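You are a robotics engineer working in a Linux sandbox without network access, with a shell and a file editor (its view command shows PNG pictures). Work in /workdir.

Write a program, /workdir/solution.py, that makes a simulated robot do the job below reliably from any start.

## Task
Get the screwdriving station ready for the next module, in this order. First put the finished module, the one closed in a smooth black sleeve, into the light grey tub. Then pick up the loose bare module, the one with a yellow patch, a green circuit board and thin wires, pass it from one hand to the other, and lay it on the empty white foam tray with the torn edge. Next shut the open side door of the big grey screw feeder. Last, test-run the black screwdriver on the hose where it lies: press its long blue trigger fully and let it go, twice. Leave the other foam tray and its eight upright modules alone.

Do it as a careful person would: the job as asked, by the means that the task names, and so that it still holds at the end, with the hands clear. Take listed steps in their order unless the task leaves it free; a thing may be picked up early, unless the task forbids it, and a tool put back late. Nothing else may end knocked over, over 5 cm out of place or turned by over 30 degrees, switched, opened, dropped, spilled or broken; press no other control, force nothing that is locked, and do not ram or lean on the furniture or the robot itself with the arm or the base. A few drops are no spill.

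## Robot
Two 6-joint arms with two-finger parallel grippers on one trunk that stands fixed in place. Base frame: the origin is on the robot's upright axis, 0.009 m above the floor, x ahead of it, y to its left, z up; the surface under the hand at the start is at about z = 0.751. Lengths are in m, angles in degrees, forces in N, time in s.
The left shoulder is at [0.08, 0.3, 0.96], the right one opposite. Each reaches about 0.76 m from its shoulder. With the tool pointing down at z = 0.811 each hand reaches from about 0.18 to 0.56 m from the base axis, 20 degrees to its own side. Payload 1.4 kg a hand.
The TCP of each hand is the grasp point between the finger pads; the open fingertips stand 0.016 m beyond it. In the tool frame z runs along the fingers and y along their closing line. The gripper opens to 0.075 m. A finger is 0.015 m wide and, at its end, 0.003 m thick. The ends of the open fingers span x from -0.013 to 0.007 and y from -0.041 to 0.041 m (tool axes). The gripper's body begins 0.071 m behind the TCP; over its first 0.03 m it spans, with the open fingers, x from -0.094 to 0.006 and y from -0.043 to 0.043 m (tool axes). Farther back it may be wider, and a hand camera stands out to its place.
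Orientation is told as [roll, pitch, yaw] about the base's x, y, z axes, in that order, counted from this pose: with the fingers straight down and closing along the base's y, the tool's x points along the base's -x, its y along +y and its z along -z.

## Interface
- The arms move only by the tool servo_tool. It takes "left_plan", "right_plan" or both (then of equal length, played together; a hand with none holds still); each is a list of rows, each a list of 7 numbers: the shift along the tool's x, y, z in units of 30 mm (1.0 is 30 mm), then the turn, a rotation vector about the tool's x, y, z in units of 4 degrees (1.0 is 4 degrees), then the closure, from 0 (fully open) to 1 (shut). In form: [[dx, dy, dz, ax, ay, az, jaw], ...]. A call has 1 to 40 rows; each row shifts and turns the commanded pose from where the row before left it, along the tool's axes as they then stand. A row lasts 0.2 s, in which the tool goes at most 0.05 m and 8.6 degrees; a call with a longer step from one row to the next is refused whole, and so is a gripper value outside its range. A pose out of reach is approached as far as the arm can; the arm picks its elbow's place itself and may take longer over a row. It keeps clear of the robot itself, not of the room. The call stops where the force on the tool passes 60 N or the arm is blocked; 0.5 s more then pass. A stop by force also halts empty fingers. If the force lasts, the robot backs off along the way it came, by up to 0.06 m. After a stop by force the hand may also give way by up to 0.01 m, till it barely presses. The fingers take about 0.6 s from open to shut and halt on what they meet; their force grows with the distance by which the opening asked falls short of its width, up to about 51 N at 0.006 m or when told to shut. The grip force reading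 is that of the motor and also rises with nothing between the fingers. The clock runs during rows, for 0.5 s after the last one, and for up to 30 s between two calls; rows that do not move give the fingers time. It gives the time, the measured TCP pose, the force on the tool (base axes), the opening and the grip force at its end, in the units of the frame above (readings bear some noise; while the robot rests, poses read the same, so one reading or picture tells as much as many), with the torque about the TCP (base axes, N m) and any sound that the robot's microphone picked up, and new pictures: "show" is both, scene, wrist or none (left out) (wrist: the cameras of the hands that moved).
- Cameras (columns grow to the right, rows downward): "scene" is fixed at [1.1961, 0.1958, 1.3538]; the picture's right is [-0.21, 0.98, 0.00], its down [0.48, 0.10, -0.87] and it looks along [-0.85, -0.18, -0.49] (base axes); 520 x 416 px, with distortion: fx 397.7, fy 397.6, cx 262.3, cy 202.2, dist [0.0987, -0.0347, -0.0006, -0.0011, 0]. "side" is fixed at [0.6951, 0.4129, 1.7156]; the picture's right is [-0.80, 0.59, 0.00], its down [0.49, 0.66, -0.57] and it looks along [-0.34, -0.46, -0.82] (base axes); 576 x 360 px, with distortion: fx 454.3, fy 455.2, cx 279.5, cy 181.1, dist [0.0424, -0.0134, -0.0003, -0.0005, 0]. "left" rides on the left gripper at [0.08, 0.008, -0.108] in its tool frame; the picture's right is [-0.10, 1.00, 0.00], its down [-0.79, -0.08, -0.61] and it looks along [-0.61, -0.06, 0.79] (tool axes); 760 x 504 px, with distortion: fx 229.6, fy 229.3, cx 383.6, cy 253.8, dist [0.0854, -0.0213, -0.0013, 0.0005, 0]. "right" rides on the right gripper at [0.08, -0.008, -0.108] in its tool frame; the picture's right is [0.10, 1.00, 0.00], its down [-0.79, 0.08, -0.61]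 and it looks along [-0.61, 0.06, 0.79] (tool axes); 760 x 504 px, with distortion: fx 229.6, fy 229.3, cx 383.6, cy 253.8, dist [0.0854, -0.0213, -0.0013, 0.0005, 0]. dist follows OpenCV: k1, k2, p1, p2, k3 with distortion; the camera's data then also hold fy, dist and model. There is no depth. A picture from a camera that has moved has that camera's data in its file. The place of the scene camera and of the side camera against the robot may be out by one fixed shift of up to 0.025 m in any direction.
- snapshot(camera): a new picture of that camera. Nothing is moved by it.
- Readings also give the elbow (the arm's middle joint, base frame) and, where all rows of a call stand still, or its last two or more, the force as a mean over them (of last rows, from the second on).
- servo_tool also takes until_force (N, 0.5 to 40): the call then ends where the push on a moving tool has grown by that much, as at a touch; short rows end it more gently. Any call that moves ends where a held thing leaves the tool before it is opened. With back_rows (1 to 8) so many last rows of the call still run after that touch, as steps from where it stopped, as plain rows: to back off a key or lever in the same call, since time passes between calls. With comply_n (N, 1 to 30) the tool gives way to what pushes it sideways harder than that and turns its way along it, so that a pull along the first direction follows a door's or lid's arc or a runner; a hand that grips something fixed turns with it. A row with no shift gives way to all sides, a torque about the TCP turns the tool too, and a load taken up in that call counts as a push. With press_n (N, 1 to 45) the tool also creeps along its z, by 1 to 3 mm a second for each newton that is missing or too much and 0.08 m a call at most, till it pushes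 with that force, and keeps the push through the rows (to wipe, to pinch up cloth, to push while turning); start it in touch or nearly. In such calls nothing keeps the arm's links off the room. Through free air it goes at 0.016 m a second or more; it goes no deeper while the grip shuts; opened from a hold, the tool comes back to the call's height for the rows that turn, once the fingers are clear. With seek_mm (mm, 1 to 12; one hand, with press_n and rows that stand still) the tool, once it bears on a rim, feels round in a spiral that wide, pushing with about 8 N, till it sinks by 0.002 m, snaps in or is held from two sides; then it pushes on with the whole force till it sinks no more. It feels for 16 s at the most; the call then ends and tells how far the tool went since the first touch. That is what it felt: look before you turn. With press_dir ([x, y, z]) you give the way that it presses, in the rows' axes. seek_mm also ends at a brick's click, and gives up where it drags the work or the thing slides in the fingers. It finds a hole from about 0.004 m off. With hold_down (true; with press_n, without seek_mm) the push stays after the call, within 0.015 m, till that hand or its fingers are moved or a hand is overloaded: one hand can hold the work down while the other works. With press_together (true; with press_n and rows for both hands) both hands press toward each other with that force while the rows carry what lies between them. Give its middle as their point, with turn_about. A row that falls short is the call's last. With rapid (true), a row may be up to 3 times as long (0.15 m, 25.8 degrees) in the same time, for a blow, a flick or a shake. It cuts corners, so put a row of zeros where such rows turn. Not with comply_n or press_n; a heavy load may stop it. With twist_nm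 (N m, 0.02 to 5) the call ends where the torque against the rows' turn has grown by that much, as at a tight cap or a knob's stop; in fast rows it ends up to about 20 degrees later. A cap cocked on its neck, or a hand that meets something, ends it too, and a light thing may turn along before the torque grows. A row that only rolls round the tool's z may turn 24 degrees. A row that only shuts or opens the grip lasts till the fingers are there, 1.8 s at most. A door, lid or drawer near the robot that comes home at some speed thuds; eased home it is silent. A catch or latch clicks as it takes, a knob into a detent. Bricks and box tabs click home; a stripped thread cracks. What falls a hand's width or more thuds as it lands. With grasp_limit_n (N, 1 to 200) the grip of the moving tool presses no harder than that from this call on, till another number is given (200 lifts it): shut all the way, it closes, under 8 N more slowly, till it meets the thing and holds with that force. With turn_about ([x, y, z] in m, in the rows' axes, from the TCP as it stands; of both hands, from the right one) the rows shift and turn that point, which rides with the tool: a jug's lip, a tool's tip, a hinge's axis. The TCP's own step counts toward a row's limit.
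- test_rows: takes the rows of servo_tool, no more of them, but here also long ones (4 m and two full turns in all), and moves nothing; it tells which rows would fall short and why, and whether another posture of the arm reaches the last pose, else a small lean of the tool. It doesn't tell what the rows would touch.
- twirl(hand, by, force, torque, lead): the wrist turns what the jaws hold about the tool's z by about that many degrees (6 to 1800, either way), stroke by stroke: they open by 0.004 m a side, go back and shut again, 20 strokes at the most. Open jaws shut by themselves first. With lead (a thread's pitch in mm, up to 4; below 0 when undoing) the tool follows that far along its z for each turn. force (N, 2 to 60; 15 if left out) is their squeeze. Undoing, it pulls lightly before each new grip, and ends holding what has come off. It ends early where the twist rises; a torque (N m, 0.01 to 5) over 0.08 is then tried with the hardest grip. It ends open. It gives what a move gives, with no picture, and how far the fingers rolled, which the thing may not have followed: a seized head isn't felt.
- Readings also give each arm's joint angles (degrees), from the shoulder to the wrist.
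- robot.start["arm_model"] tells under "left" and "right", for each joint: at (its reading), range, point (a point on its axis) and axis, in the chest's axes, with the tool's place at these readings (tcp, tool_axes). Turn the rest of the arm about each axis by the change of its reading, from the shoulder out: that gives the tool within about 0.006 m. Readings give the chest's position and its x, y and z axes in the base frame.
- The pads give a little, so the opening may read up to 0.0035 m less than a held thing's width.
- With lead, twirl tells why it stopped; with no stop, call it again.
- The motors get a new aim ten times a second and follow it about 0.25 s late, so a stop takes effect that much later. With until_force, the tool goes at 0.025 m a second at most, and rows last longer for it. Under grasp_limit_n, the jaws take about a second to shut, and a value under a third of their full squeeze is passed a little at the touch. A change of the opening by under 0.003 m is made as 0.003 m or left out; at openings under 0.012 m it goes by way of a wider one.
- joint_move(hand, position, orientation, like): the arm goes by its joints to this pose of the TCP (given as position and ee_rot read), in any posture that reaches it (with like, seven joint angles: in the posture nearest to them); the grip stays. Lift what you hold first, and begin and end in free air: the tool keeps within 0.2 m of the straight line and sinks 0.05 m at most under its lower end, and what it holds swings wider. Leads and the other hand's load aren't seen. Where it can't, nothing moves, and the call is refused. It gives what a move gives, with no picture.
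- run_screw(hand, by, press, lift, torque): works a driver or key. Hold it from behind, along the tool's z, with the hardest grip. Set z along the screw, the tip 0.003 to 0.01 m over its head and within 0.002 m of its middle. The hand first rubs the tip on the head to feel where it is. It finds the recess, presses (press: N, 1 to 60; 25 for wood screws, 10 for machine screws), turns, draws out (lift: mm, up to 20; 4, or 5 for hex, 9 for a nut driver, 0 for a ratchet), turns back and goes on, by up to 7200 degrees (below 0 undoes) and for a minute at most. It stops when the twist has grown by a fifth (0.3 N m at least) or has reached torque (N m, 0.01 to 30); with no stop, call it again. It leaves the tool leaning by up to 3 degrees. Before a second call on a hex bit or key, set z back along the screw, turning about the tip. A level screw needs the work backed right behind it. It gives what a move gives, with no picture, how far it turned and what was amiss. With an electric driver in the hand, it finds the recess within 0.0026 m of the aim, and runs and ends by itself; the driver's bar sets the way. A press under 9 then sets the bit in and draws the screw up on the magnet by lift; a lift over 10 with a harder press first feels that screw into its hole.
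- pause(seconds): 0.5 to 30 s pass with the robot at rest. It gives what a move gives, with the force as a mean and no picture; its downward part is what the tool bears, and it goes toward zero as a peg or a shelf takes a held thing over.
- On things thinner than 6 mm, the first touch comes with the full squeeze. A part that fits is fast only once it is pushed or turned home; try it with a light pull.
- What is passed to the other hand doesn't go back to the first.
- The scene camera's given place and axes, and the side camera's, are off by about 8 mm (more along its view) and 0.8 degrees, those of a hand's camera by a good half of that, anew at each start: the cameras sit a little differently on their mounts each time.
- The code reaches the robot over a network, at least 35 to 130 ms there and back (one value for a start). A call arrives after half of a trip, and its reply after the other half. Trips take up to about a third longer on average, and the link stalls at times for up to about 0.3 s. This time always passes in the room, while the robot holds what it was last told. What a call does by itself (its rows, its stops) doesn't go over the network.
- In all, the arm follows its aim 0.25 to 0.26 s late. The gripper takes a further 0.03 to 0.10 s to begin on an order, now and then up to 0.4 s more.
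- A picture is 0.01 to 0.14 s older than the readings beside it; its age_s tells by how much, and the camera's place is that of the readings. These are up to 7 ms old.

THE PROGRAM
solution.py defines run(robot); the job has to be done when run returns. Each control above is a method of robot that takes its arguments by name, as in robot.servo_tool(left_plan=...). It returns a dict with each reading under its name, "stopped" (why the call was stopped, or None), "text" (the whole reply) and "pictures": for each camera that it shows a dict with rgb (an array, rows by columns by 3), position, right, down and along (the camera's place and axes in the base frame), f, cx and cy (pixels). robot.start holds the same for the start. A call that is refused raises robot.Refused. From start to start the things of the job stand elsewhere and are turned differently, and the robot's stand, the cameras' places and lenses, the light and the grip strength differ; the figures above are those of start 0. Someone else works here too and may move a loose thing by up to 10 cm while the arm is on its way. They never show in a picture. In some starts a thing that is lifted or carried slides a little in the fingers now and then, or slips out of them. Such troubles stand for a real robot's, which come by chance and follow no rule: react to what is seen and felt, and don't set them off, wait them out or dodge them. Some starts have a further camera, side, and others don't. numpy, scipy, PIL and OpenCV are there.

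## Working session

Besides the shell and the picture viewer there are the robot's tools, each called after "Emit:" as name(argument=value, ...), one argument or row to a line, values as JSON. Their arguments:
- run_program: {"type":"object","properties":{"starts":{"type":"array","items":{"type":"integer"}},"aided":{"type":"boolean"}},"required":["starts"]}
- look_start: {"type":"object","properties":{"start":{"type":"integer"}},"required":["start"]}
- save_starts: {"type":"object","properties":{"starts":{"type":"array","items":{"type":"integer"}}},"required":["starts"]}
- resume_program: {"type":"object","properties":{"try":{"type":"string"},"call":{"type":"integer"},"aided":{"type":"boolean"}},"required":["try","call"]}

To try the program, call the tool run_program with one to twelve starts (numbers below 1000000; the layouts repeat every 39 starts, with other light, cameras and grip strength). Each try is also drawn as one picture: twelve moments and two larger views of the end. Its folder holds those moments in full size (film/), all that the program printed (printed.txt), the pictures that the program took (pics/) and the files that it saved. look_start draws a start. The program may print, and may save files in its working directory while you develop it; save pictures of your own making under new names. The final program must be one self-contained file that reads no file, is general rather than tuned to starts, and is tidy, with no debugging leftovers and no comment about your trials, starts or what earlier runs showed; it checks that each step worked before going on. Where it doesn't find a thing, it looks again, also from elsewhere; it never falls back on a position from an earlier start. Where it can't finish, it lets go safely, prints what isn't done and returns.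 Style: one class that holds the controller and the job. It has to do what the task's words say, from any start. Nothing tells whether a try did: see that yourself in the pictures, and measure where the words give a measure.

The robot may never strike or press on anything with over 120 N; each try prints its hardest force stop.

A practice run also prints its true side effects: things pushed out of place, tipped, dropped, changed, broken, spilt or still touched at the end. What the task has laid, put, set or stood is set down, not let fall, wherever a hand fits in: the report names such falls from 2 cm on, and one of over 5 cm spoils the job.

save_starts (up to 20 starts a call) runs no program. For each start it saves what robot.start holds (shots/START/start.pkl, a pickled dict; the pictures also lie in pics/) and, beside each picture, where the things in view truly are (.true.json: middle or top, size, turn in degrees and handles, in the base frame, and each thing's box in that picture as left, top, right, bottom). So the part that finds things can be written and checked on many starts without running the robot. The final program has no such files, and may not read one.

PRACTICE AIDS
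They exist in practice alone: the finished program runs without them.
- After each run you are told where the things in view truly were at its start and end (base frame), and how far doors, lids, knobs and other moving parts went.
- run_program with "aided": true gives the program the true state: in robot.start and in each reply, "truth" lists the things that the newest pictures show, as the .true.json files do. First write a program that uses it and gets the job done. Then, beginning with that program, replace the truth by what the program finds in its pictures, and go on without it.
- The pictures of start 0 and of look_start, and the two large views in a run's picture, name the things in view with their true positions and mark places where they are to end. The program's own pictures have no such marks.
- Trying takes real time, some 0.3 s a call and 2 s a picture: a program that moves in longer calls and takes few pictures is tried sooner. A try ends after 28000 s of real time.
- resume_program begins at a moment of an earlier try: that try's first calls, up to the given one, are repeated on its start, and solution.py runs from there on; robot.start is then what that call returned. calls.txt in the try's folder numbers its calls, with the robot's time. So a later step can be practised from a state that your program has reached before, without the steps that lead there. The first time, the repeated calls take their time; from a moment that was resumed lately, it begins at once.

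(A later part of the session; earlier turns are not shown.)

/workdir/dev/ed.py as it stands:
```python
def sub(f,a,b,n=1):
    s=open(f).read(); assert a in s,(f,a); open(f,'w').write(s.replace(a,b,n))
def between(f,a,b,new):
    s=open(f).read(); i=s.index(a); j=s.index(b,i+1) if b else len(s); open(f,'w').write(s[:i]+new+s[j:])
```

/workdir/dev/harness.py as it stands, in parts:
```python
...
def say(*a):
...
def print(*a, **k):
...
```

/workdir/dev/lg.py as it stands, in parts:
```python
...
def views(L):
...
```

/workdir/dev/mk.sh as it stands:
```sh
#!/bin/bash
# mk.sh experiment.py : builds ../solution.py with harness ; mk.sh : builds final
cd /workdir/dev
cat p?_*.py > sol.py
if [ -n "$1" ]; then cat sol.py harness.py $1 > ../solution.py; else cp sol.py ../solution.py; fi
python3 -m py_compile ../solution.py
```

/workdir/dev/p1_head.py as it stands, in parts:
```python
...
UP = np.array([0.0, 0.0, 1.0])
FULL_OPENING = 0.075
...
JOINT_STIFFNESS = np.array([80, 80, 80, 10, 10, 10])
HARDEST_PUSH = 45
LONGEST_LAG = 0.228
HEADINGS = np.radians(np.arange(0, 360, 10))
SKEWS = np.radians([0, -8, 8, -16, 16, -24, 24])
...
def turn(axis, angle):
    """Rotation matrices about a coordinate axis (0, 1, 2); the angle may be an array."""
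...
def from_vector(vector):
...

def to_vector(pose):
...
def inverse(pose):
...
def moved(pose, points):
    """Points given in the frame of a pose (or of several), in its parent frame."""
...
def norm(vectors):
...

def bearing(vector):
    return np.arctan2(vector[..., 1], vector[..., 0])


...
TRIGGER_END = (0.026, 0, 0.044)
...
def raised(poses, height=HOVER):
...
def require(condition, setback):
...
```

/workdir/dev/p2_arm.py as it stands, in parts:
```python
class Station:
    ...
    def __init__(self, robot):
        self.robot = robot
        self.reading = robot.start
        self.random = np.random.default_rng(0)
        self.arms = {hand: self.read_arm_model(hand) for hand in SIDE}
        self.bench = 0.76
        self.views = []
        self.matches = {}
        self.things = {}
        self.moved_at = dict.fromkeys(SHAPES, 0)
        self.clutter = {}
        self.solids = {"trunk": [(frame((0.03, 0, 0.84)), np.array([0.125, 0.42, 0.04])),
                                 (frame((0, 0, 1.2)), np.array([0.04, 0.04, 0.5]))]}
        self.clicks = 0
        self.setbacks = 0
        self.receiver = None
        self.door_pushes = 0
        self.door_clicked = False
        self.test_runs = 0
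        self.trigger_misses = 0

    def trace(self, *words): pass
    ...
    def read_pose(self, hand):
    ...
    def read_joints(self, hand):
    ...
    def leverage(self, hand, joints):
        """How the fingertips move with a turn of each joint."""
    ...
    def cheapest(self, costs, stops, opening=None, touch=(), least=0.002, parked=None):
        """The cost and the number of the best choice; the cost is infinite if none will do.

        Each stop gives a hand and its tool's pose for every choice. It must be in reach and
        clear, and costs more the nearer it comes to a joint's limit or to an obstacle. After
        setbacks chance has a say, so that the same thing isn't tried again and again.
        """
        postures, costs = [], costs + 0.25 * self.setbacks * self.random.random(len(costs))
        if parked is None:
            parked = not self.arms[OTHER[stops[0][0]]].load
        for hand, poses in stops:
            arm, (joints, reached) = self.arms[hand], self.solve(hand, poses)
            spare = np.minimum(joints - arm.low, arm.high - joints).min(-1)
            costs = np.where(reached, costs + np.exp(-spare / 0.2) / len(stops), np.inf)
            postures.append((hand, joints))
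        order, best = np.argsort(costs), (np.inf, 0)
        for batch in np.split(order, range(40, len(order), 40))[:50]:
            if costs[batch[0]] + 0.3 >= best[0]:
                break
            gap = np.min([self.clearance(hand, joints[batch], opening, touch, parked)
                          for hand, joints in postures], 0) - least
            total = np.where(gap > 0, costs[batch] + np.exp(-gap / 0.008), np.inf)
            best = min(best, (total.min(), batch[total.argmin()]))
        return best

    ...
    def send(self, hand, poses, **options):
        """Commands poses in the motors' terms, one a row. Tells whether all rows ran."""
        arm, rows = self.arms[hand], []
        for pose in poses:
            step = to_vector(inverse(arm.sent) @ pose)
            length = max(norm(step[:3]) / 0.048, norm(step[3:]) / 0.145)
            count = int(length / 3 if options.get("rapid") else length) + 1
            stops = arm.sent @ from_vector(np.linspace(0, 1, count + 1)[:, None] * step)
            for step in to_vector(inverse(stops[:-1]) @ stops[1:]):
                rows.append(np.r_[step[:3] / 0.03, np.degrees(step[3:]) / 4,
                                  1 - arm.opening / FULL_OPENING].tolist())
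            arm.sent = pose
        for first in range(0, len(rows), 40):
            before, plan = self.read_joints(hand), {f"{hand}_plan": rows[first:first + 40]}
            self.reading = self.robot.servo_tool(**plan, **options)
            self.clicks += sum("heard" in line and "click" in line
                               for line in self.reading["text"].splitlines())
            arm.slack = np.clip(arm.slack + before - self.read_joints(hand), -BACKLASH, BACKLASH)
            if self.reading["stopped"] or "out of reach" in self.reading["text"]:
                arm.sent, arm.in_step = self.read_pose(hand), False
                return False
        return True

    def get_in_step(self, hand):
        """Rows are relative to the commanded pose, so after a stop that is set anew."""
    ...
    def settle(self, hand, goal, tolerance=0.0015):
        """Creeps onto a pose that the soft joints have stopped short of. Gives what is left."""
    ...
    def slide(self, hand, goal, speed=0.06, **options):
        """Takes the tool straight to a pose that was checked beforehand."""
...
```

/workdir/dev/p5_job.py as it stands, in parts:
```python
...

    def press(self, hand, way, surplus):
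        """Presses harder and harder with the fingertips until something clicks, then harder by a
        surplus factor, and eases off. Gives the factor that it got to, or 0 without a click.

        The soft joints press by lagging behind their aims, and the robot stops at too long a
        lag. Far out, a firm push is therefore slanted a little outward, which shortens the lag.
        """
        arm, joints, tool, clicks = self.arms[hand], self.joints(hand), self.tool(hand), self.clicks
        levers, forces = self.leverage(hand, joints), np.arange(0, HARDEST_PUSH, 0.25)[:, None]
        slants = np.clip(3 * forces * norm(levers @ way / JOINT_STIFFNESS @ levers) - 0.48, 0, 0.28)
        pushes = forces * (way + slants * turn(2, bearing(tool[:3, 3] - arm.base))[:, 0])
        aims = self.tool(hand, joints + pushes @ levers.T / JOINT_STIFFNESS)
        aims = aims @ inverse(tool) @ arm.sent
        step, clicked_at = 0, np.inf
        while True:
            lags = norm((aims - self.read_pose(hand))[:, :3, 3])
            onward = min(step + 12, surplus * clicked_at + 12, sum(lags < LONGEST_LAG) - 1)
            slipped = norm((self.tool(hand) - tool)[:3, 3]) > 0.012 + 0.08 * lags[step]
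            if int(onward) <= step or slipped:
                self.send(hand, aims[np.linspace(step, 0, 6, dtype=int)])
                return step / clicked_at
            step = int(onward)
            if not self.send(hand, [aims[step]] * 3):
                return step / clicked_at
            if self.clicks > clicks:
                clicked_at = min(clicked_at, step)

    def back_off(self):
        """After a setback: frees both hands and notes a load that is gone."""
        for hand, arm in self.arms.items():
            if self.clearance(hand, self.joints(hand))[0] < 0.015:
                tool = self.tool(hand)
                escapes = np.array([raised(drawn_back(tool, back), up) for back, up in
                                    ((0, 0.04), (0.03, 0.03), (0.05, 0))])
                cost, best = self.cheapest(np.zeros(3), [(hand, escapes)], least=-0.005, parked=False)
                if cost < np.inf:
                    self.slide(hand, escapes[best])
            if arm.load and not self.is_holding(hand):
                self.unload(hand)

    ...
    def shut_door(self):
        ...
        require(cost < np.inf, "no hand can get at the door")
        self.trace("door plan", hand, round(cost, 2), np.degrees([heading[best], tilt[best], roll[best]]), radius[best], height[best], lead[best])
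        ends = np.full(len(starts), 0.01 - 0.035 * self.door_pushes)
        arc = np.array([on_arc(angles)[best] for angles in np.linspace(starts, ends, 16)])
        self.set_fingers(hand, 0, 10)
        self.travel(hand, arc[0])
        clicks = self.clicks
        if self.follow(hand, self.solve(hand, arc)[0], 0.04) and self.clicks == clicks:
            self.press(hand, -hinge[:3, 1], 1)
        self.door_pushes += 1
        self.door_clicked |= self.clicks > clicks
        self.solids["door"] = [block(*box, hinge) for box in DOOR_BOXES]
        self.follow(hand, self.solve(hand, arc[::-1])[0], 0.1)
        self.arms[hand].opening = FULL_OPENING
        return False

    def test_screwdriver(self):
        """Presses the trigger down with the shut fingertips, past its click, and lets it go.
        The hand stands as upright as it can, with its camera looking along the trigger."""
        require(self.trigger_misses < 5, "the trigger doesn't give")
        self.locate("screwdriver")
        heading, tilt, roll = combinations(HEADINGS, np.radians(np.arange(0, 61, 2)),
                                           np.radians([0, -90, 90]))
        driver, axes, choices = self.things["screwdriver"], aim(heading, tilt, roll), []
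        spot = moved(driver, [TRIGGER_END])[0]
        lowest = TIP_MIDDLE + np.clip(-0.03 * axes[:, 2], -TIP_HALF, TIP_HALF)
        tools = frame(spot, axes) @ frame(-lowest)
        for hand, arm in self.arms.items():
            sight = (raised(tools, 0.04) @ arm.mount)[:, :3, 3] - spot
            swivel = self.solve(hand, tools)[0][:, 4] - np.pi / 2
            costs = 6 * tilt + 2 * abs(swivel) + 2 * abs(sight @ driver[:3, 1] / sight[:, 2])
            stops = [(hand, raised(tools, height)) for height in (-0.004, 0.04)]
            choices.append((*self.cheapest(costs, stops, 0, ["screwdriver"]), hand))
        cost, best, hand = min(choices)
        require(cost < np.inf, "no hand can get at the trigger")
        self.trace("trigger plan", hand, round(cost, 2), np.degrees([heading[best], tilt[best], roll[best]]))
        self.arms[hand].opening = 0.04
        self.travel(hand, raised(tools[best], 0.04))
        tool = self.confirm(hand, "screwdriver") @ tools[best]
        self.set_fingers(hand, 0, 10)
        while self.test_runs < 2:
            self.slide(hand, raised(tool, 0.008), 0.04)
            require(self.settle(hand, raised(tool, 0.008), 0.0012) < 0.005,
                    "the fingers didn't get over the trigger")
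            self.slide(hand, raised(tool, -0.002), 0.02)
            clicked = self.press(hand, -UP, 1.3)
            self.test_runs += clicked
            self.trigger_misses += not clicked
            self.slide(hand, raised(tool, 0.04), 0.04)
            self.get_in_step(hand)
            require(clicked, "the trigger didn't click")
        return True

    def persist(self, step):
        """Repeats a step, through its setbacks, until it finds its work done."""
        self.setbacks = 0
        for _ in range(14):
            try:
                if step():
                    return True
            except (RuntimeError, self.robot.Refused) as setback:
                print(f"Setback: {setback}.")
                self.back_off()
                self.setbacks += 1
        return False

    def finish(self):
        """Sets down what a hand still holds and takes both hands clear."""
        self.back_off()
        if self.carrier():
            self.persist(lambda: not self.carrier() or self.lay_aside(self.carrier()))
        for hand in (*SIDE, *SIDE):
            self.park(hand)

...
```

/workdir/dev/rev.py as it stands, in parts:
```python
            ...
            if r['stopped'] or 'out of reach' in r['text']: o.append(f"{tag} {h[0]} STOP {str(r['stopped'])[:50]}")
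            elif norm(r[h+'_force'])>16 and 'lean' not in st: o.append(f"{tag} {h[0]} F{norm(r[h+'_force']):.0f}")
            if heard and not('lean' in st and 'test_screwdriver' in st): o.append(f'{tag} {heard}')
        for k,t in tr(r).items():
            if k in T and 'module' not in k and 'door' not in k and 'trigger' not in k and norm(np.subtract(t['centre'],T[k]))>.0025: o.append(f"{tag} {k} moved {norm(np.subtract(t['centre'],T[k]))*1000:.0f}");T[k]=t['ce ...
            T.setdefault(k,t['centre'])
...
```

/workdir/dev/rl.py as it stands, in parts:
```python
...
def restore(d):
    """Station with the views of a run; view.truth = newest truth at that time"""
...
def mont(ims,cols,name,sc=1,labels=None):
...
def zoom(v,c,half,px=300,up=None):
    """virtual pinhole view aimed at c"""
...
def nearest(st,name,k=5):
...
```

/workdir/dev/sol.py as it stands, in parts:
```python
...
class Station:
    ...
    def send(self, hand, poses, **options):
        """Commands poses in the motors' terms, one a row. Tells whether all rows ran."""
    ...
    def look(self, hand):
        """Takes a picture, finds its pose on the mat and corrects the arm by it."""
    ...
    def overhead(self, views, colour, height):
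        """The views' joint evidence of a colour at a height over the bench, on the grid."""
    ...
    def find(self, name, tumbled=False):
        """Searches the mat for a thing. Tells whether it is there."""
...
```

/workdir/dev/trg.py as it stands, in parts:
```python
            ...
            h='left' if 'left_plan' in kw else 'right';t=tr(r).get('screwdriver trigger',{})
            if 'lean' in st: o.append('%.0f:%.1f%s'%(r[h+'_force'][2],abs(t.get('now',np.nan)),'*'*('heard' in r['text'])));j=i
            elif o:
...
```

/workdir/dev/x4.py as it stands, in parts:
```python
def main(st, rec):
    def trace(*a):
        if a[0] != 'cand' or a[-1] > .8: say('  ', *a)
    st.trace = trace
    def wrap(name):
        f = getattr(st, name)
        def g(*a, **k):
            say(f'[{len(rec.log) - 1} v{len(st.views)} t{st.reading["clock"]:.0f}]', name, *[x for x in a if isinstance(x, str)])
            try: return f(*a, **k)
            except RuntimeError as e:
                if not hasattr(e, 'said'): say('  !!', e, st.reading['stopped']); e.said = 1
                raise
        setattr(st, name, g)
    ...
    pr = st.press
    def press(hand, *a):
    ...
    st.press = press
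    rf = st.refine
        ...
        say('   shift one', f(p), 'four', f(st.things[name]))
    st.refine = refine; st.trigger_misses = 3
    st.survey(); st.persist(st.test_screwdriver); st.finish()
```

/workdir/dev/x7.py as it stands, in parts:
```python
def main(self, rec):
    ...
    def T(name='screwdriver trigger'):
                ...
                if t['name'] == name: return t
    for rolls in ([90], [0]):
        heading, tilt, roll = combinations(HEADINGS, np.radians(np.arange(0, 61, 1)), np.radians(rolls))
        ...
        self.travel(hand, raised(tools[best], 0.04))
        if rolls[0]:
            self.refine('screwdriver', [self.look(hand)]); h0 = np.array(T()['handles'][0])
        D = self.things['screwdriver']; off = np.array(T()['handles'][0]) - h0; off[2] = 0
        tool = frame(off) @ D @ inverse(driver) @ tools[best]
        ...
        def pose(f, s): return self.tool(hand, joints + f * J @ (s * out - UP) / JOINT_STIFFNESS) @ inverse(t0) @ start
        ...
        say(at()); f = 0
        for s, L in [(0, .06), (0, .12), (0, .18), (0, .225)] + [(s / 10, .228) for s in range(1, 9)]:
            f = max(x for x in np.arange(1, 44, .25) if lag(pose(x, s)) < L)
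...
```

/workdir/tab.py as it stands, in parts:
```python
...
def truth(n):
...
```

```bash
cd /workdir/dev && python3 trg.py '021*'; python3 rev.py '021*'
```

```text
== 021_start10 ['right 5.05 [30. 38. 90.]', 'right 5.22 [30. 40. 90.]', 'right 5.21 [30. 40. 90.]', 'right 5.49 [30. 38. 90.]']
== 021_start12 ['right 1.95 [ 0.  6. 90.]']
== 021_start13 []
== 021_start35 ['right 6.07 [30. 46. 90.]', 'right 6.23 [30. 46. 90.]', 'right 6.24 [40. 44. 90.]', 'right 6.09 [30. 46. 90.]']
== 021_start41 ['right 3.65 [20. 30. 90.]']
== 021_start50 ['left 2.97 [330.  22. -90.]', 'left 3.1 [320.  22. -90.]']
== 021_start68 []
== 021_start9 ['right 1.61 [200.   0. -90.]']
== 021_start10
   c.sleev 0.79/1; grip 32,34,2,34; c.tub 0.91/4; h.sleev 0.52; c.bare 0.97/1,0.36/2; h.bare -1,0.78; holding 0.36,0.54; in hand 0.88,0.81; c.tray 0.93/5; door 45/0.81,5/0.91; c.screw 0.93/3,0.93/3,0.95/2,0.93/1,0.96/1,0.96/1
   137 v40 t290:!! the fingers didn't get over the trigger None
   151 v43 t325:!! the trigger didn't click None
   171 v44 t356:!! the trigger didn't click None
   187 v45 t382:!! the trigger didn't click None
   207 v46 t413:!! the trigger didn't click None
   227 v47 t444:!! the trigger didn't click None
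   245 v48 t472:!! the trigger doesn't give None
   245 v48 t472:!! the trigger doesn't give None
   245 v48 t472:!! the trigger doesn't give None
   245 v48 t472:!! the trigger doesn't give None
   245 v48 t472:!! the trigger doesn't give None
   245 v48 t472:!! the trigger doesn't give None
   48:locate>look_at l F19 | 132:shut_door ['click'] | 155:test_screwdriver>slide r F16 | 166:test_screwdriver>press r F17 | 167:test_screwdriver>press r F20 | 168:test_screwdriver>press r F21 | 169:test_screwdriver>press r F23 | 169:test_screwdriver>press clear screw tube moved 3 | 169:test_screwdriver>press screwdriver direction switch moved 3 | 170:test_screwdriver>press clear screw tube moved 3 | 170:test_screwdriver>press screwdriver direction switch moved 3 | 177:test_screwdriver>press clear screw tube moved 3 | 178:test_screwdriver>press clear screw tube moved 3 | 182:test_screwdriver>press r F18
== 021_start12
   c.sleev 0.8/1; grip 32,20,2,35; c.tub 0.9/11; h.sleev 0.51; c.bare 0.82/2,0.67/5; h.bare -1,0.86; holding 0.57,0.81; in hand 0.86,0.83; c.tray 0.91/6; door 37/0.65,1/0.78; c.screw 0.91/2
   119:shut_door ['click'] | 132:test_screwdriver>press ['click']
== 021_start13
   
   37 v15 t64:!! the sleeved module is nowhere to be seen None
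   
== 021_start35
   c.sleev 0.84/0; grip 33,21,2,34; c.tub 0.79/6; h.sleev 0.54; c.bare 0.95/0,0.89/2,0.49/3; h.bare -1,-1,0.72; holding 0.64,0.62; in hand 0.89,0.8; c.tray 0.87/11; door 43/0.90,7/0.83; c.screw 0.91/4,0.92/2,0.93/1,0.94/0,0.92/0
   60 v22 t118:[60 v22 t118] nudge_toward bare module right
   144 v41 t295:!! the trigger didn't click None
   166 v43 t338:!! the trigger didn't click None
   184 v44 t366:!! the trigger didn't click None
   200 v45 t392:!! the trigger didn't click None
   219 v46 t421:!! the trigger didn't click None
   238 v47 t449:!! the trigger doesn't give None
   238 v47 t449:!! the trigger doesn't give None
   238 v47 t449:!! the trigger doesn't give None
   238 v47 t449:!! the trigger doesn't give None
   238 v47 t449:!! the trigger doesn't give None
   238 v47 t449:!! the trigger doesn't give None
   123:lay_down>travel l F16 | 132:look_at>look>take_view plastic crumb moved 95 | 139:shut_door l F41 | 139:shut_door ['click'] | 162:test_screwdriver>press r F18 | 163:test_screwdriver>press r F20 | 164:test_screwdriver>press r F20 | 164:test_screwdriver>press clear screw tube moved 4 | 164:test_screwdriver>press screwdriver direction switch moved 4 | 165:test_screwdriver>press clear screw tube moved 4 | 165:test_screwdriver>press screwdriver direction switch moved 4 | 180:test_screwdriver>press r F19 | 181:test_screwdriver>press r F20 | 182:test_screwdriver>press r F19
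== 021_start41
   c.sleev 0.87/1; grip 33,2,35; c.tub 0.93/1; h.sleev 0.54; c.bare 0.51/3; holding 0.69,0.83; in hand 0.91,0.81; c.tray 0.88/4; h.bare 0.8; door 40/0.48,1/0.94; c.screw 0.94/3
   96:shut_door>see_door>look_at plastic crumb moved 32 | 97:look_at>look>take_view plastic crumb moved 32 | 103:shut_door>press ['click'] | 130:test_screwdriver>press r F18 | 131:test_screwdriver>press r F22 | 132:test_screwdriver>press r F24 | 132:test_screwdriver>press ['click'] | 133:test_screwdriver>press r F25 | 134:test_screwdriver>press r F30 | 134:test_screwdriver>press screwdriver direction switch moved 3 | 135:test_screwdriver>press r F31 | 135:test_screwdriver>press clear screw tube moved 3 | 136:test_screwdriver>press r STOP stopped in row 3 (right hand): the arm was blocked | 136:test_screwdriver>press clear screw tube moved 3
== 021_start50
   c.sleev 0.82/1; grip 33,21,2,35; c.tub 0.85/2; h.sleev 0.55; c.bare 0.89/1,0.89/1,0.6/3; h.bare -1,-1,0.73; holding 0.77,0.58; in hand 0.85,0.81; c.tray 0.89/4; door 46/0.64,2/0.87; c.screw 0.9/3,0.9/2
   58 v21 t116:[58 v21 t116] nudge_toward bare module right
   137 v40 t284:!! the fingers didn't get over the trigger None
   53:lay_down>set_fingers>hold_still pass tub moved 6 | 124:locate>look_at plastic crumb moved 31 | 132:shut_door l F23 | 132:shut_door ['click'] | 161:test_screwdriver>press ['click'] | 169:test_screwdriver>press ['click']
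== 021_start68
   c.sleev -0.64/23; h.sleev -1,0,0,0,0,0,0,0
   39 v16 t63:!! the sleeved module is not where it was None
   45 v19 t86:REFUSED servo_tool -0.040000000000000036 is not a number from 0 to 1
   47 v19 t95:REFUSED servo_tool -0.040000000000000036 is not a number from 0 to 1
   48 v19 t95:REFUSED servo_tool -0.040000000000000036 is not a number from 0 to 1
   49 v19 t95:REFUSED servo_tool -0.040000000000000036 is not a number from 0 to 1
   50 v19 t95:REFUSED servo_tool -0.040000000000000036 is not a number from 0 to 1
   51 v19 t95:REFUSED servo_tool -0.040000000000000036 is not a number from 0 to 1
   52 v19 t95:REFUSED servo_tool -0.040000000000000036 is not a number from 0 to 1
   53 v19 t95:REFUSED servo_tool -0.040000000000000036 is not a number from 0 to 1
   54 v19 t95:REFUSED servo_tool -0.040000000000000036 is not a number from 0 to 1
   55 v19 t95:REFUSED servo_tool -0.040000000000000036 is not a number from 0 to 1
   56 v19 t95:REFUSED servo_tool -0.040000000000000036 is not a number from 0 to 1
   
== 021_start9
   c.sleev 0.77/0; grip 32,2,34; c.tub 0.91/1; h.sleev 0.83; c.bare 0.74/4; holding 0.97,0.69; in hand 0.83,0.77; c.tray 0.86/2; h.bare 0.42; door 36/0.51,3/0.96; c.screw 0.93/1
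   89:locate>look_at plastic crumb moved 31 | 98:shut_door ['click'] | 119:test_screwdriver>press r F18 | 119:test_screwdriver>press ['click'] | 120:test_screwdriver>press r F19 | 121:test_screwdriver>press r F22 | 122:test_screwdriver>press r F22 | 130:test_screwdriver>press ['click'] | 131:test_screwdriver>press r F16 | 132:test_screwdriver>press r F19 | 133:test_screwdriver>press r F19
```

```bash
cd /workdir/dev && python3 - <<'E'
from ed import *
sub('p2_arm.py','        self.trigger_misses = 0\n','')
sub('p2_arm.py','        self.test_runs = 0\n','        self.test_runs = []\n')
sub('p5_job.py','''        require(self.trigger_misses < 5, "the trigger doesn't give")\n''','')
sub('p5_job.py','''        spot = moved(driver, [TRIGGER_END])[0]
''','''        spot = moved(driver, TRIGGER_END + np.outer(np.minimum(tilt, 0.6), (0.004, 0.004, 0)))
''')
between('p5_job.py','        while self.test_runs < 2','    def finish','''        while len(self.test_runs) < 2:
            self.slide(hand, raised(tool, 0.008), 0.04)
            require(self.settle(hand, raised(tool, 0.008), 0.0012) < 0.005,
                    "the fingers didn't get over the trigger")
            self.slide(hand, raised(tool, -0.002), 0.02)
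            surplus = self.press(hand, -UP, 1.3)
            self.slide(hand, raised(tool, 0.04), 0.04)
            self.get_in_step(hand)
            require(surplus, "the trigger didn't click")
            self.test_runs.append(surplus)
        if min(self.test_runs) < 1.12:
            print("The trigger clicked, but the arm may have been too weak to press it fully.")
        return True

    def persist(self, step):
        """Repeats a step until it finds its work done, or until the same setback keeps coming."""
        self.setbacks = []
        for _ in range(16):
            try:
                if step():
                    return True
            except (RuntimeError, self.robot.Refused) as setback:
                print(f"Setback: {setback}.")
                self.back_off()
                self.setbacks.append(str(setback))
                if self.setbacks.count(str(setback)) > 4:
                    break
        return False

''')
sub('p2_arm.py','self.setbacks = 0','self.setbacks = []')
sub('p2_arm.py','        postures, costs = [], costs + 0.25 * self.setbacks * self.random.random(len(costs))','        postures, costs = [], costs + 0.25 * len(self.setbacks) * self.random.random(len(costs))')
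sub('p2_arm.py','1 - arm.opening / FULL_OPENING].tolist())','max(1 - arm.opening / FULL_OPENING, 0)].tolist())')
sub('x4.py','; st.trigger_misses = 3','')
sub('trg.py',"if 'lean' in st:","if 'lean' in st or 'press' in st:")
sub('rev.py',"and 'lean' not in st","and 'press' not in st")
sub('rev.py',"not('lean' in st","not('press' in st")
sub('rev.py',"and 'trigger' not in k and","and not any(w in k for w in ('trigger','crumb','screw tube','direction sw','hose')) and")
E
./mk.sh x3.py; python3 trg.py '021*'; grep -v "^$" ../runs/021_start13/say.txt | cut -c1-120 | head -30
python3 - <<'E'
from rl import *
ims=[]
st=restore('021_start13');c=np.array(st.truth['sleeved module']['centre'])
for v in nearest(st,'sleeved module',4): ims.append(zoom(v,c,.09,300).rgb)
st.trace=lambda *a:print(*a)
st.moved_at['sleeved module']=0;print(st.find('sleeved module'))
o=st.overhead(st.views,'solid',.012);ims.append(cv2.resize(((o+1)*127).astype(np.uint8)[50:350,:300],(300,300)))
st=restore('021_start68');c=np.array(st.truth['sleeved module']['centre'])
for v in st.views[15:18]: ims.append(zoom(v,c,.12,300).rgb)
mont(ims,4,'o')
E
```

```text
== 021_start10 ['right 5.05 [30. 38. 90.]', 'right 5.22 [30. 40. 90.]', 'right 5.21 [30. 40. 90.]', 'right 5.49 [30. 38. 90.]']
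   170 5:0.0 7:0.0 11:0.0 12:0.0 15:0.0 17:0.3 20:0.7 21:1.2 23:1.5 0:0.0
   186 4:0.0 7:0.0 10:0.0 13:0.0 15:0.0 18:0.4 19:1.0 21:1.3 22:1.4 1:0.0
   206 4:0.0 6:0.0 9:0.0 10:0.0 15:0.0 18:0.2 19:0.8 21:1.3 22:1.6 2:0.0
   226 5:0.0 8:0.0 10:0.0 12:0.0 16:0.0 18:0.4 20:1.0 22:1.5 22:1.7 2:0.0
== 021_start12 ['right 1.95 [ 0.  6. 90.]']
   135 5:3.2* 8:3.4 8:3.4 3:3.4
== 021_start13 []
== 021_start35 ['right 6.07 [30. 46. 90.]', 'right 6.23 [30. 46. 90.]', 'right 6.24 [40. 44. 90.]', 'right 6.09 [30. 46. 90.]']
   165 3:0.0 6:0.0 11:0.0 11:0.0 15:0.3 17:0.8 19:1.4 20:1.7 1:0.0
   183 5:0.0 7:0.0 9:0.0 12:0.0 16:0.2 18:0.7 20:1.5 19:1.7 2:0.0
   199 5:0.0 8:0.0 10:0.0 13:0.0 16:0.7 19:1.2 19:1.3 19:1.3 2:0.0
   218 4:0.0 7:0.0 11:0.0 13:0.0 15:0.4 18:0.8 20:1.3 19:1.4 2:0.0
== 021_start41 ['right 3.65 [20. 30. 90.]']
   136 2:0.0 7:0.0 9:0.0 12:0.0 15:0.7 18:1.0 21:1.7 23:2.6* 25:2.8 28:3.4 31:3.4 1:0.0
   153 5:0.0 8:0.0 12:0.0 15:0.3 17:0.9 20:1.5 22:2.2* 25:3.0 28:3.4 30:3.4 30:3.4 -0:0.0
== 021_start50 ['left 2.97 [330.  22. -90.]', 'left 3.1 [320.  22. -90.]']
   164 6:0.1 7:1.5* 10:2.4 11:2.9 3:0.0
   172 6:0.0 10:1.9* 11:2.0 13:3.4 2:0.0
== 021_start68 []
== 021_start9 ['right 1.61 [200.   0. -90.]']
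   123 8:0.0 8:0.4 12:0.8 15:1.7 18:2.6* 19:3.3 22:3.4 22:3.4 4:0.0
   134 6:0.0 10:0.5 13:1.2 16:2.4* 16:2.9 19:3.4 19:3.4 4:0.0
[34 v14 t42] locate screwdriver
   cand screwdriver [ 0.408 -0.354] 0.85 0.88 1.22
[34 v14 t42] locate feeder
   cand feeder [ 0.484 -0.43 ] 1.06 0.84 1.27
[34 v14 t42] locate tray
   cand tray [ 0.596 -0.062] 0.9 0.92 1.04
   cand tray [ 0.598 -0.062] 0.9 0.94 1.03
[37 v15 t64] locate tub
   cand tub [ 0.398 -0.014] 0.88 0.91 0.99
[37 v15 t64] locate sleeved module
   cand sleeved module [ 0.324 -0.19 ] 1.08 0.77 0.85
   cand sleeved module [ 0.324 -0.19 ] 1.08 0.77 0.85
   cand sleeved module [ 0.324 -0.19 ] 1.08 0.77 0.85
   cand sleeved module [ 0.322 -0.188] 1.08 0.77 0.85
   cand sleeved module [ 0.322 -0.188] 1.08 0.77 0.85
   cand sleeved module [ 0.322 -0.188] 1.09 0.77 0.85
   cand sleeved module [ 0.322 -0.188] 1.09 0.77 0.86
   cand sleeved module [ 0.322 -0.188] 1.09 0.77 0.86
   cand sleeved module [ 0.322 -0.188] 1.09 0.77 0.86
   cand sleeved module [ 0.322 -0.188] 1.09 0.77 0.86
  !! the sleeved module is nowhere to be seen None
[67 v25 t208] locate screwdriver
   cand screwdriver [ 0.408 -0.356] 0.88 0.88 1.23
[67 v25 t208] locate feeder
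   cand feeder [ 0.484 -0.43 ] 1.07 0.83 1.26
[67 v25 t208] locate tray
   cand tray [ 0.596 -0.062] 0.9 0.93 1.04
[67 v25 t208] locate tub
   cand tub [ 0.396 -0.014] 0.88 0.89 0.94
[67 v25 t208] locate sleeved module
cand sleeved module [ 0.324 -0.19 ] 1.1 0.77 0.89
cand sleeved module [ 0.274 -0.016] 1.07 0.2 -0.07
cand sleeved module [ 0.226 -0.49 ] 0.81 -0.0 -0.47
cand sleeved module [ 0.258 -0.458] 0.76 0.01 -0.33
cand sleeved module [ 0.712 -0.284] 0.63 0.0 -0.78
True
```

View /workdir/v/o.png

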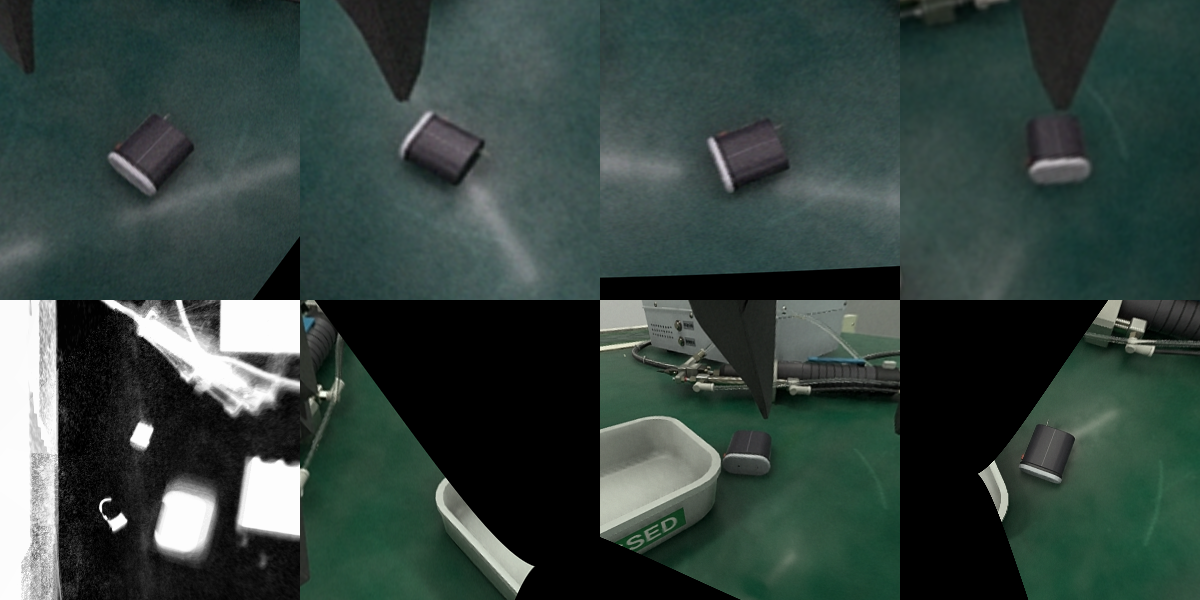

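```bash
cd /workdir/dev && python3 - <<'E'
s=open('x7.py').read()
s=s.replace("for rolls in ([90], [0]):","for mode in (3, 2, 3, 1):\n        rolls = [90]").replace("if rolls[0]:","if 1:")
i=s.index("        for s, L in");j=s.index("        self.look(hand)\n        if ok")
s=s[:i]+'''        def rep(*a):
            gone = (np.array(T()['handles'][0]) - h0 - off) * 1000
            say('  ', *a, 'lag %.3f' % lag(self.arms[hand].sent), abs(T()['now']), at(), np.round(self.reading[hand + '_force']), gone, T()['axis'][2], self.clicks, (self.reading['stopped'] or '')[:70])
        for s, L in [(0, .06), (0, .12), (.1, .18), (.2, .225)]:
            f = max(x for x in np.arange(1, 44, .25) if lag(pose(x, s)) < L)
            ok = self.send(hand, [pose(f, s)] * 3)
        rep(s, f)
        def size(g):
            e = to_vector(inverse(pose(f, s)) @ pose(g, s)); return max(norm(e[:3]) / .144, norm(e[3:]) / .435)
        g = max(x for x in np.arange(f, 44, .25) if size(x) < 1)
        ok = self.send(hand, {3: [pose(g, s), pose(g, s), pose(f, s)], 2: [pose(g, s), pose(f, s)], 1: [pose(g, s)]}[mode], rapid=True); rep('pulse', mode, g)
        if ok and mode == 1: ok = self.send(hand, [pose(f, s)], rapid=True); rep('back')
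'''+s[j:]
open('x7.py','w').write(s)
E
./mk.sh x7.py && echo ok
```

```text
ok
```

Emit:
run_program(
  starts=[10,35],
  aided=true,
)

```text
start 10: the program ran to its end; ended at 244 s after 130 calls; force stops 0; side effects: none; picture: runs/022_start10/film.png
truly, at the start (base frame, m): sleeved module middle [0.53, -0.074, 0.762], turned -14.0 degrees; pass tub middle [0.438, 0.268, 0.772], turned -52.0 degrees; electronics module middle [0.463, -0.024, 0.763], turned 64.0 degrees; torn foam tray middle [0.733, 0.276, 0.761], turned 63.0 degrees; separator door middle [0.79, 0.056, 0.968], turned to 40.0 degrees (shut 0.0, open 110.0); screwdriver trigger middle [0.708, -0.123, 0.796], turned to -0.0 degrees (shut 0.0, open 3.0); round sticker middle [0.487, 0.285, 0.754], turned 26.0 degrees; tape strip middle [0.501, 0.208, 0.754], turned -45.0 degrees; screwdriver direction switch middle [0.7, -0.184, 0.794], slid to -0.004 (shut -0.004, open 0.004); reject tub middle [0.31, 0.664, 0.772], turned -40.0 degrees; auto-feed screwdriver middle [0.7, -0.058, 0.776], turned -94.0 degrees; clear screw tube middle [0.747, -0.076, 0.817]
truly, at the end (base frame, m): sleeved module middle [0.53, -0.074, 0.762], turned -14.0 degrees; pass tub middle [0.438, 0.268, 0.772], turned -52.0 degrees; electronics module middle [0.463, -0.024, 0.763], turned 64.0 degrees; torn foam tray middle [0.733, 0.276, 0.761], turned 63.0 degrees; separator door middle [0.79, 0.056, 0.968], turned to 40.0 degrees (shut 0.0, open 110.0); screwdriver trigger middle [0.705, -0.124, 0.796], turned to -0.0 degrees (shut 0.0, open 3.0); auto-feed screwdriver middle [0.699, -0.058, 0.776], turned -96.0 degrees; clear screw tube middle [0.746, -0.078, 0.817]; screwdriver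 direction switch middle [0.695, -0.184, 0.794], slid to -0.004 (shut -0.004, open 0.004); screwdriver hose bundle middle [0.823, -0.146, 0.761]; module holder middle [0.073, 0.589, 0.768], turned -41.0 degrees; screw feeder middle [0.963, 0.012, 0.904], turned -127.0 degrees; reject tub middle [0.31, 0.664, 0.772], turned -40.0 degrees; manual feed button middle [0.885, 0.117, 0.812], slid to -0.0 (shut 0.0, open 0.002); vibration dial middle [0.857, -0.033, 1.062], turned to 0.0 degrees (shut -110.0, open 110.0); change bit button middle [0.883, 0.116, 0.786], slid to -0.0 (shut 0.0, open 0.002)
truly, parts that move: separator door turns from 0 (shut) to 110 (open) degrees: 40 at the start, 40 to 40 on the way, 40 at the end; screwdriver trigger turns from 0 (shut) to 3 (open) degrees: -0 at the start, -0 to 1.9 on the way, -0 at the end; screwdriver direction switch slides from -4 (shut) to 4 (open) mm: -4 at the start, -4 to -4 on the way, -4 at the end; tester power switch turns from -24 (shut) to 24 (open) degrees: -24 at the start, -24 to -24 on the way, -24 at the end; test button slides from 0 (shut) to 2 (open) mm: -0 at the start, -0 to -0 on the way, -0 at the end; belt speed dial turns from -100 (shut) to 100 (open) degrees: 0 at the start, 0 to 0 on the way, 0 at the end; tester lid turns from 0 (shut) to 105 (open) degrees: 105 at the start, 105 to 105 on the way, 105 at the end; belt stop button slides from 0 (shut) to 2 (open) mm: -0 at the start, -0 to -0 on the way, -0 at the end

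start 35: the program ran to its end; ended at 191 s after 114 calls; force stops 0; side effects: none; picture: runs/022_start35/film.png
truly, at the start (base frame, m): sleeved module middle [0.534, -0.003, 0.767], turned -18.0 degrees; pass tub middle [0.387, 0.362, 0.775], turned -95.0 degrees; electronics module middle [0.541, 0.203, 0.768], turned -17.0 degrees; torn foam tray middle [0.762, 0.351, 0.766], turned -124.0 degrees; separator door middle [0.801, 0.111, 0.973], turned to 40.0 degrees (shut 0.0, open 110.0); screwdriver trigger middle [0.709, -0.063, 0.801], turned to -0.0 degrees (shut 0.0, open 3.0); tape strip middle [0.523, 0.28, 0.759], turned -48.0 degrees; round sticker middle [0.514, 0.359, 0.759], turned 22.0 degrees; screwdriver direction switch middle [0.697, -0.123, 0.799], slid to -0.004 (shut -0.004, open 0.004); auto-feed screwdriver middle [0.705, 0.003, 0.781], turned -98.0 degrees
truly, at the end (base frame, m): sleeved module middle [0.534, -0.003, 0.767], turned -18.0 degrees; pass tub middle [0.387, 0.362, 0.775], turned -95.0 degrees; electronics module middle [0.541, 0.203, 0.768], turned -17.0 degrees; torn foam tray middle [0.762, 0.351, 0.766], turned -124.0 degrees; separator door middle [0.801, 0.111, 0.973], turned to 40.0 degrees (shut 0.0, open 110.0); screwdriver trigger middle [0.692, -0.065, 0.801], turned to -0.0 degrees (shut 0.0, open 3.0); clear screw tube middle [0.734, -0.021, 0.822]; auto-feed screwdriver middle [0.688, 0.0, 0.781], turned -98.0 degrees; screwdriver direction switch middle [0.679, -0.125, 0.799], slid to -0.004 (shut -0.004, open 0.004); screwdriver hose bundle middle [0.849, -0.09, 0.766]; screw feeder middle [0.971, 0.056, 0.909], turned -131.0 degrees; vibration dial middle [0.863, 0.018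, 1.067], turned to 0.0 degrees (shut -110.0, open 110.0); manual feed button middle [0.9, 0.166, 0.817], slid to -0.0 (shut 0.0, open 0.002); change bit button middle [0.898, 0.165, 0.791], slid to -0.0 (shut 0.0, open 0.002); feeder power switch middle [0.891, -0.051, 1.074], turned to 24.0 degrees (shut -24.0, open 24.0); module holder middle [0.119, 0.687, 0.775], turned -45.0 degrees
truly, parts that move: separator door turns from 0 (shut) to 110 (open) degrees: 40 at the start, 40 to 40 on the way, 40 at the end; screwdriver trigger turns from 0 (shut) to 3 (open) degrees: -0 at the start, -0 to 1.8 on the way, -0 at the end; screwdriver direction switch slides from -4 (shut) to 4 (open) mm: -4 at the start, -4 to -4 on the way, -4 at the end; manual feed button slides from 0 (shut) to 2 (open) mm: -0 at the start, -0 to -0 on the way, -0 at the end; change bit button slides from 0 (shut) to 2 (open) mm: -0 at the start, -0 to -0 on the way, -0 at the end; vibration dial turns from -110 (shut) to 110 (open) degrees: 0 at the start, 0 to 0 on the way, 0 at the end; hopper lid turns from 0 (shut) to 108 (open) degrees: -0 at the start, -0 to -0 on the way, -0 at the end; feeder power switch turns from -24 (shut) to 24 (open) degrees: 24 at the start, 24 to 24 on the way, 24 at the end
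```

```bash
cd /workdir/dev && cat ../runs/022*/say.txt
```

```text
plan [30. 37. 90.] [ 20.1857  72.6434  40.9221  30.9632  83.8129 -97.5664]
[27.  2. 47.]
   0.2 23.75 lag 0.218 1.1 [27.  8. 30.] [ 1.  1. 21.] [ 0.  0. -1.] 0.0 0 
   pulse 3 40.5 lag 0.218 1.9 [26.  5. 27.] [-3.  0. 23.] [ 3. -1. -1.] 0.07 1 
after [0. 0. 0.]
plan [30. 36. 90.] [ 19.8142  72.9152  40.5001  32.1879  83.8421 -98.1203]
[28.  1. 45.]
   0.2 24.0 lag 0.220 1.3 [27.  9. 30.] [ 1.  0. 22.] [ 0.  0. -1.] 0.0 1 
   pulse 2 40.75 lag 0.219 1.7 [28.  8. 26.] [-6. -2. 23.] [ 2. -1. -1.] 0.06 2 
after [0. 0. 0.]
plan [30. 36. 90.] [ 19.9363  72.7831  41.0433  31.7302  83.8609 -98.0148]
[28.  1. 44.]
   0.2 24.0 lag 0.218 1.3 [27.  7. 30.] [ 2.  1. 22.] [ 0.  0. -1.] 0.0 2 
   pulse 3 41.0 lag 0.220 1.9 [29.  3. 28.] [-1. -1. 22.] [ 6. -1. -1.] 0.14 3 
after [0. 0. 0.]
plan [30. 37. 90.] [ 19.9278  72.3099  41.7489  30.4523  83.6684 -97.8849]
[28.  1. 45.]
   0.2 24.5 lag 0.219 1.1 [28.  8. 31.] [ 1.  2. 22.] [ 0.  0. -1.] 0.0 3 
   pulse 1 41.25 lag 0.000 0.0 [ 32. -10.  43.] [-13.  -4.   4.] [ 7. -1.  0.] 0.15 4 stopped in row 1 (right hand): the arm was blocked; the commanded pose
after [-2. -1.  0.]
cpu 42.214504229
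plan [30. 46. 90.] [ 24.772   75.8381  39.5345  19.8217  86.0103 -93.5495]
[27.  2. 43.]
   0.2 20.25 lag 0.219 1.3 [25.  7. 28.] [-4. -3. 20.] [ 1.  0. -1.] 0.03 0 
   pulse 3 34.25 lag 0.224 1.1 [28. -0. 30.] [ 5.  0. 17.] [ 9. -2. -1.] 0.22 1 
after [-1.  0.  0.]
plan [30. 44. 90.] [ 24.4955  76.2888  37.1513  23.8226  85.8764 -93.9713]
[29.  2. 47.]
   0.2 21.25 lag 0.219 1.4 [25.  8. 29.] [-1. -0. 21.] [ 1.  0. -1.] 0.02 1 
   pulse 2 35.75 lag 0.220 1.8 [27.  6. 28.] [-6. -4. 21.] [ 2.  0. -1.] 0.05 2 
after [-1.  1.  0.]
plan [30. 44. 90.] [ 24.3716  75.5367  38.8143  22.9194  85.799  -94.2075]
[29. -0. 48.]
   0.2 21.25 lag 0.219 1.3 [25.  7. 29.] [ 0. -1. 20.] [ 1.  0. -1.] 0.02 2 
   pulse 3 35.75 lag 0.223 1.6 [28. -0. 28.] [-4. -3. 19.] [10. -2. -2.] 0.25 3 
after [-1.  0.  0.]
plan [30. 44. 90.] [ 24.5953  75.0726  39.3498  22.8571  85.9809 -93.9414]
[30.  1. 49.]
   0.2 21.0 lag 0.220 1.1 [26.  7. 30.] [-8. -4. 20.] [ 1.  0. -1.] 0.0 3 
   pulse 1 35.25 lag 0.000 0.0 [34. -7. 36.] [4. 3. 1.] [-1.  0.  0.] 0.0 4 stopped in row 1 (right hand): the arm was blocked (hand on something 
after [-14.  -4.   0.]
cpu 30.328565259999998
```

```bash
cd /workdir/dev
python3 - <<'E'
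from ed import *
between('p5_job.py','    def press(self','    def back_off','''    def press(self, hand, way, clicks, surplus):
        """Presses harder and harder with the fingertips until there have been more clicks than
        the given number, then harder by a surplus factor, and eases off.

        The soft joints press by lagging behind their aims. Far out, a firm push takes more lag
        than the robot will hold, so there its last part is one quick row in and one back.
        """
        arm, joints, tool = self.arms[hand], self.joints(hand), self.tool(hand)
        levers, forces = self.leverage(hand, joints), np.arange(0, HARDEST_PUSH, 0.25)
        # A stretched arm draws inward as it gives, which a slant outward makes up for.
        slant = np.interp(norm(levers @ way / JOINT_STIFFNESS @ levers), (0.005, 0.011), (0, 0.11))
        push = way + slant * turn(2, bearing(tool[:3, 3] - arm.base))[:, 0]
        bent = self.tool(hand, joints + np.outer(forces, levers @ push / JOINT_STIFFNESS))
        aims, step, enough = bent @ inverse(tool) @ arm.sent, 0, forces[-1]
        while True:
            if self.clicks > clicks:
                enough = min(enough, round(surplus * forces[step] + 5))
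            gone, asked = (norm((pose - tool)[:3, 3]) for pose in (self.tool(hand), bent[step]))
            if forces[step] >= enough or gone > 0.012 + 0.08 * asked:
                break
            steady = rows_between(self.read_pose(hand), aims) < LONGEST_LAG
            onward = sum(steady & (forces <= min(forces[step] + 3, enough))) - 1
            if onward <= step:
                hardest = aims[(rows_between(aims[step], aims) < 3) & (forces <= enough)][-1]
                self.send(hand, [hardest, hardest, aims[step]], rapid=True)
                break
            step = onward
            if not self.send(hand, [aims[step]] * 3):
                break
        if not self.reading["stopped"]:
            self.send(hand, aims[np.linspace(step, 0, 6, dtype=int)])

''')
sub('p1_head.py','LONGEST_LAG = 0.228\n','LONGEST_LAG = 4.7\n')
sub('p1_head.py','def bearing(','''def rows_between(start, goal):
    """How far poses are apart, in the longest steps that a plain row of the robot may make."""
    change = to_vector(inverse(start) @ goal)
    return np.maximum(norm(change[..., :3]) / 0.048, norm(change[..., 3:]) / 0.145)


def bearing(''')
between('p2_arm.py','''            step = to_vector(inverse(arm.sent) @ pose)
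''','''            for step in to_vector(inverse(stops''','''            count = int(rows_between(arm.sent, pose) / (3 if options.get("rapid") else 1)) + 1
            change = to_vector(inverse(arm.sent) @ pose)
            stops = arm.sent @ from_vector(np.linspace(0, 1, count + 1)[:, None] * change)
''')
sub('p5_job.py','self.press(hand, -hinge[:3, 1], 1)','self.press(hand, -hinge[:3, 1], clicks, 1)')
between('p5_job.py','        while len(self.test_runs) < 2','    def persist','''        while self.test_runs < 2:
            self.slide(hand, raised(tool, 0.01), 0.04)
            require(self.settle(hand, raised(tool, 0.01)) < 0.005,
                    "the fingers didn't get over the trigger")
            clicks = self.clicks
            self.slide(hand, raised(tool, -0.002), 0.02)
            self.press(hand, -UP, clicks, 1.3)
            self.test_runs += self.clicks > clicks
            self.slide(hand, raised(tool, 0.04), 0.04)
            self.get_in_step(hand)
            require(self.clicks > clicks, "the trigger didn't click")
        return True

''')
sub('p2_arm.py','        self.test_runs = []\n','        self.test_runs = 0\n')
E
./mk.sh x3.py
cat > stl.py <<'E'
from rl import *
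st=restore(sys.argv[1]);L=st.L;a,b=int(sys.argv[2]),int(sys.argv[3]);P0=None
for i in range(a,b):
    nm,r,kw,s=L[i]
    if nm not in('servo_tool','joint_move') or 'refused' in r: print(i,nm);continue
    h=kw.get('hand') or ('left' if 'left_plan' in kw else 'right');st.reading=r;T=st.tool(h)
    d=np.zeros(3)
    if nm=='servo_tool': d=T[:3,:3]@np.array(kw[h+'_plan'])[:,:3].sum(0)*30
    print(i,h[0],'>'.join([x for x in s if x not in('g','call','send','follow')][-2:]),'cmd',d.round(1),'at',(T[:3,3]*1000).round(1),np.degrees(st.read_joints(h))[1:4].round(1),np.round(r[h+'_force']),'w%.0f'%(r[h+'_width']*1000))
E
python3 stl.py 021_start10 143 152; python3 stl.py 021_start50 141 152
```

```text
143 r go_alone>go cmd [  9.2  21.  -27.7] at [704.  -94.6 859.4] [70.4 34.5 36.5] [-9. -3. -0.] w40
144 snapshot
145 r set_fingers>hold_still cmd [-0. -0. -0.] at [703.6 -92.8 856.2] [71.2 33.4 37.2] [-7. -3. -0.] w0
146 r test_screwdriver>slide cmd [ -3.   -3.3 -32.7] at [700.3 -97.1 819.1] [71.5 40.9 30. ] [-13.  -4.   1.] w0
147 r test_screwdriver>settle cmd [0.6 0.3 4.6] at [699.5 -96.2 819.8] [71.5 40.6 30.5] [-7. -3. -1.] w0
148 r test_screwdriver>settle cmd [1.  0.5 4.2] at [702.3 -95.1 829.3] [71.5 38.8 31.7] [-6. -1.  0.] w0
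149 r test_screwdriver>settle cmd [-1.2 -0.4 -3.4] at [702.2 -95.1 828.4] [71.5 39.  31.5] [4. 1. 0.] w0
150 r test_screwdriver>settle cmd [-1.3 -0.5 -2.9] at [699.3 -96.6 819.4] [71.4 40.9 30.3] [ 7.  2. -1.] w0
151 r back_off>slide cmd [-15.3 -10.6  51.9] at [ 683.1 -105.5  865.3] [61.7 49.3 32. ] [-2.  0. -2.] w0
141 snapshot
142 l go_alone>go cmd [ 64.2  38.4 -18.6] at [621.8  81.2 868.9] [64.9 34.9 58.2] [ 8. -5.  0.] w48
143 snapshot
144 l set_fingers>hold_still cmd [-0.  0. -0.] at [621.   81.5 869.8] [65.1 34.2 59. ] [-7.  2. -1.] w0
145 l test_screwdriver>slide cmd [ -0.3   0.9 -33.8] at [620.9  81.8 835.1] [65.5 41.2 51.9] [ 4. -3.  1.] w0
146 l test_screwdriver>settle cmd [1.3 1.3 1.3] at [621.7  82.6 836.1] [65.5 41.  52. ] [-9.  3.  1.] w0
147 l test_screwdriver>settle cmd [0.8 0.6 0.7] at [623.5  82.9 837.9] [65.8 40.1 52.4] [ 0. -0. -0.] w0
148 l test_screwdriver>settle cmd [-0.6  0.4 -0.8] at [623.9  83.  838.1] [65.8 40.1 52.3] [ 6. -4.  1.] w0
149 l test_screwdriver>settle cmd [-0.9  0.6 -0.9] at [622.   83.9 831.3] [65.7 41.7 51.2] [ 6. -3.  0.] w0
150 l back_off>slide cmd [-17.6   5.5  48. ] at [605.6  91.3 871.1] [58.2 46.9 54.1] [ 8. -4. -0.] w0
151 l go_alone>go cmd [ 17.3 -11.1 -13. ] at [622.3  80.5 870.8] [63.1 37.9 57.8] [-14.   6.  -2.] w40
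```

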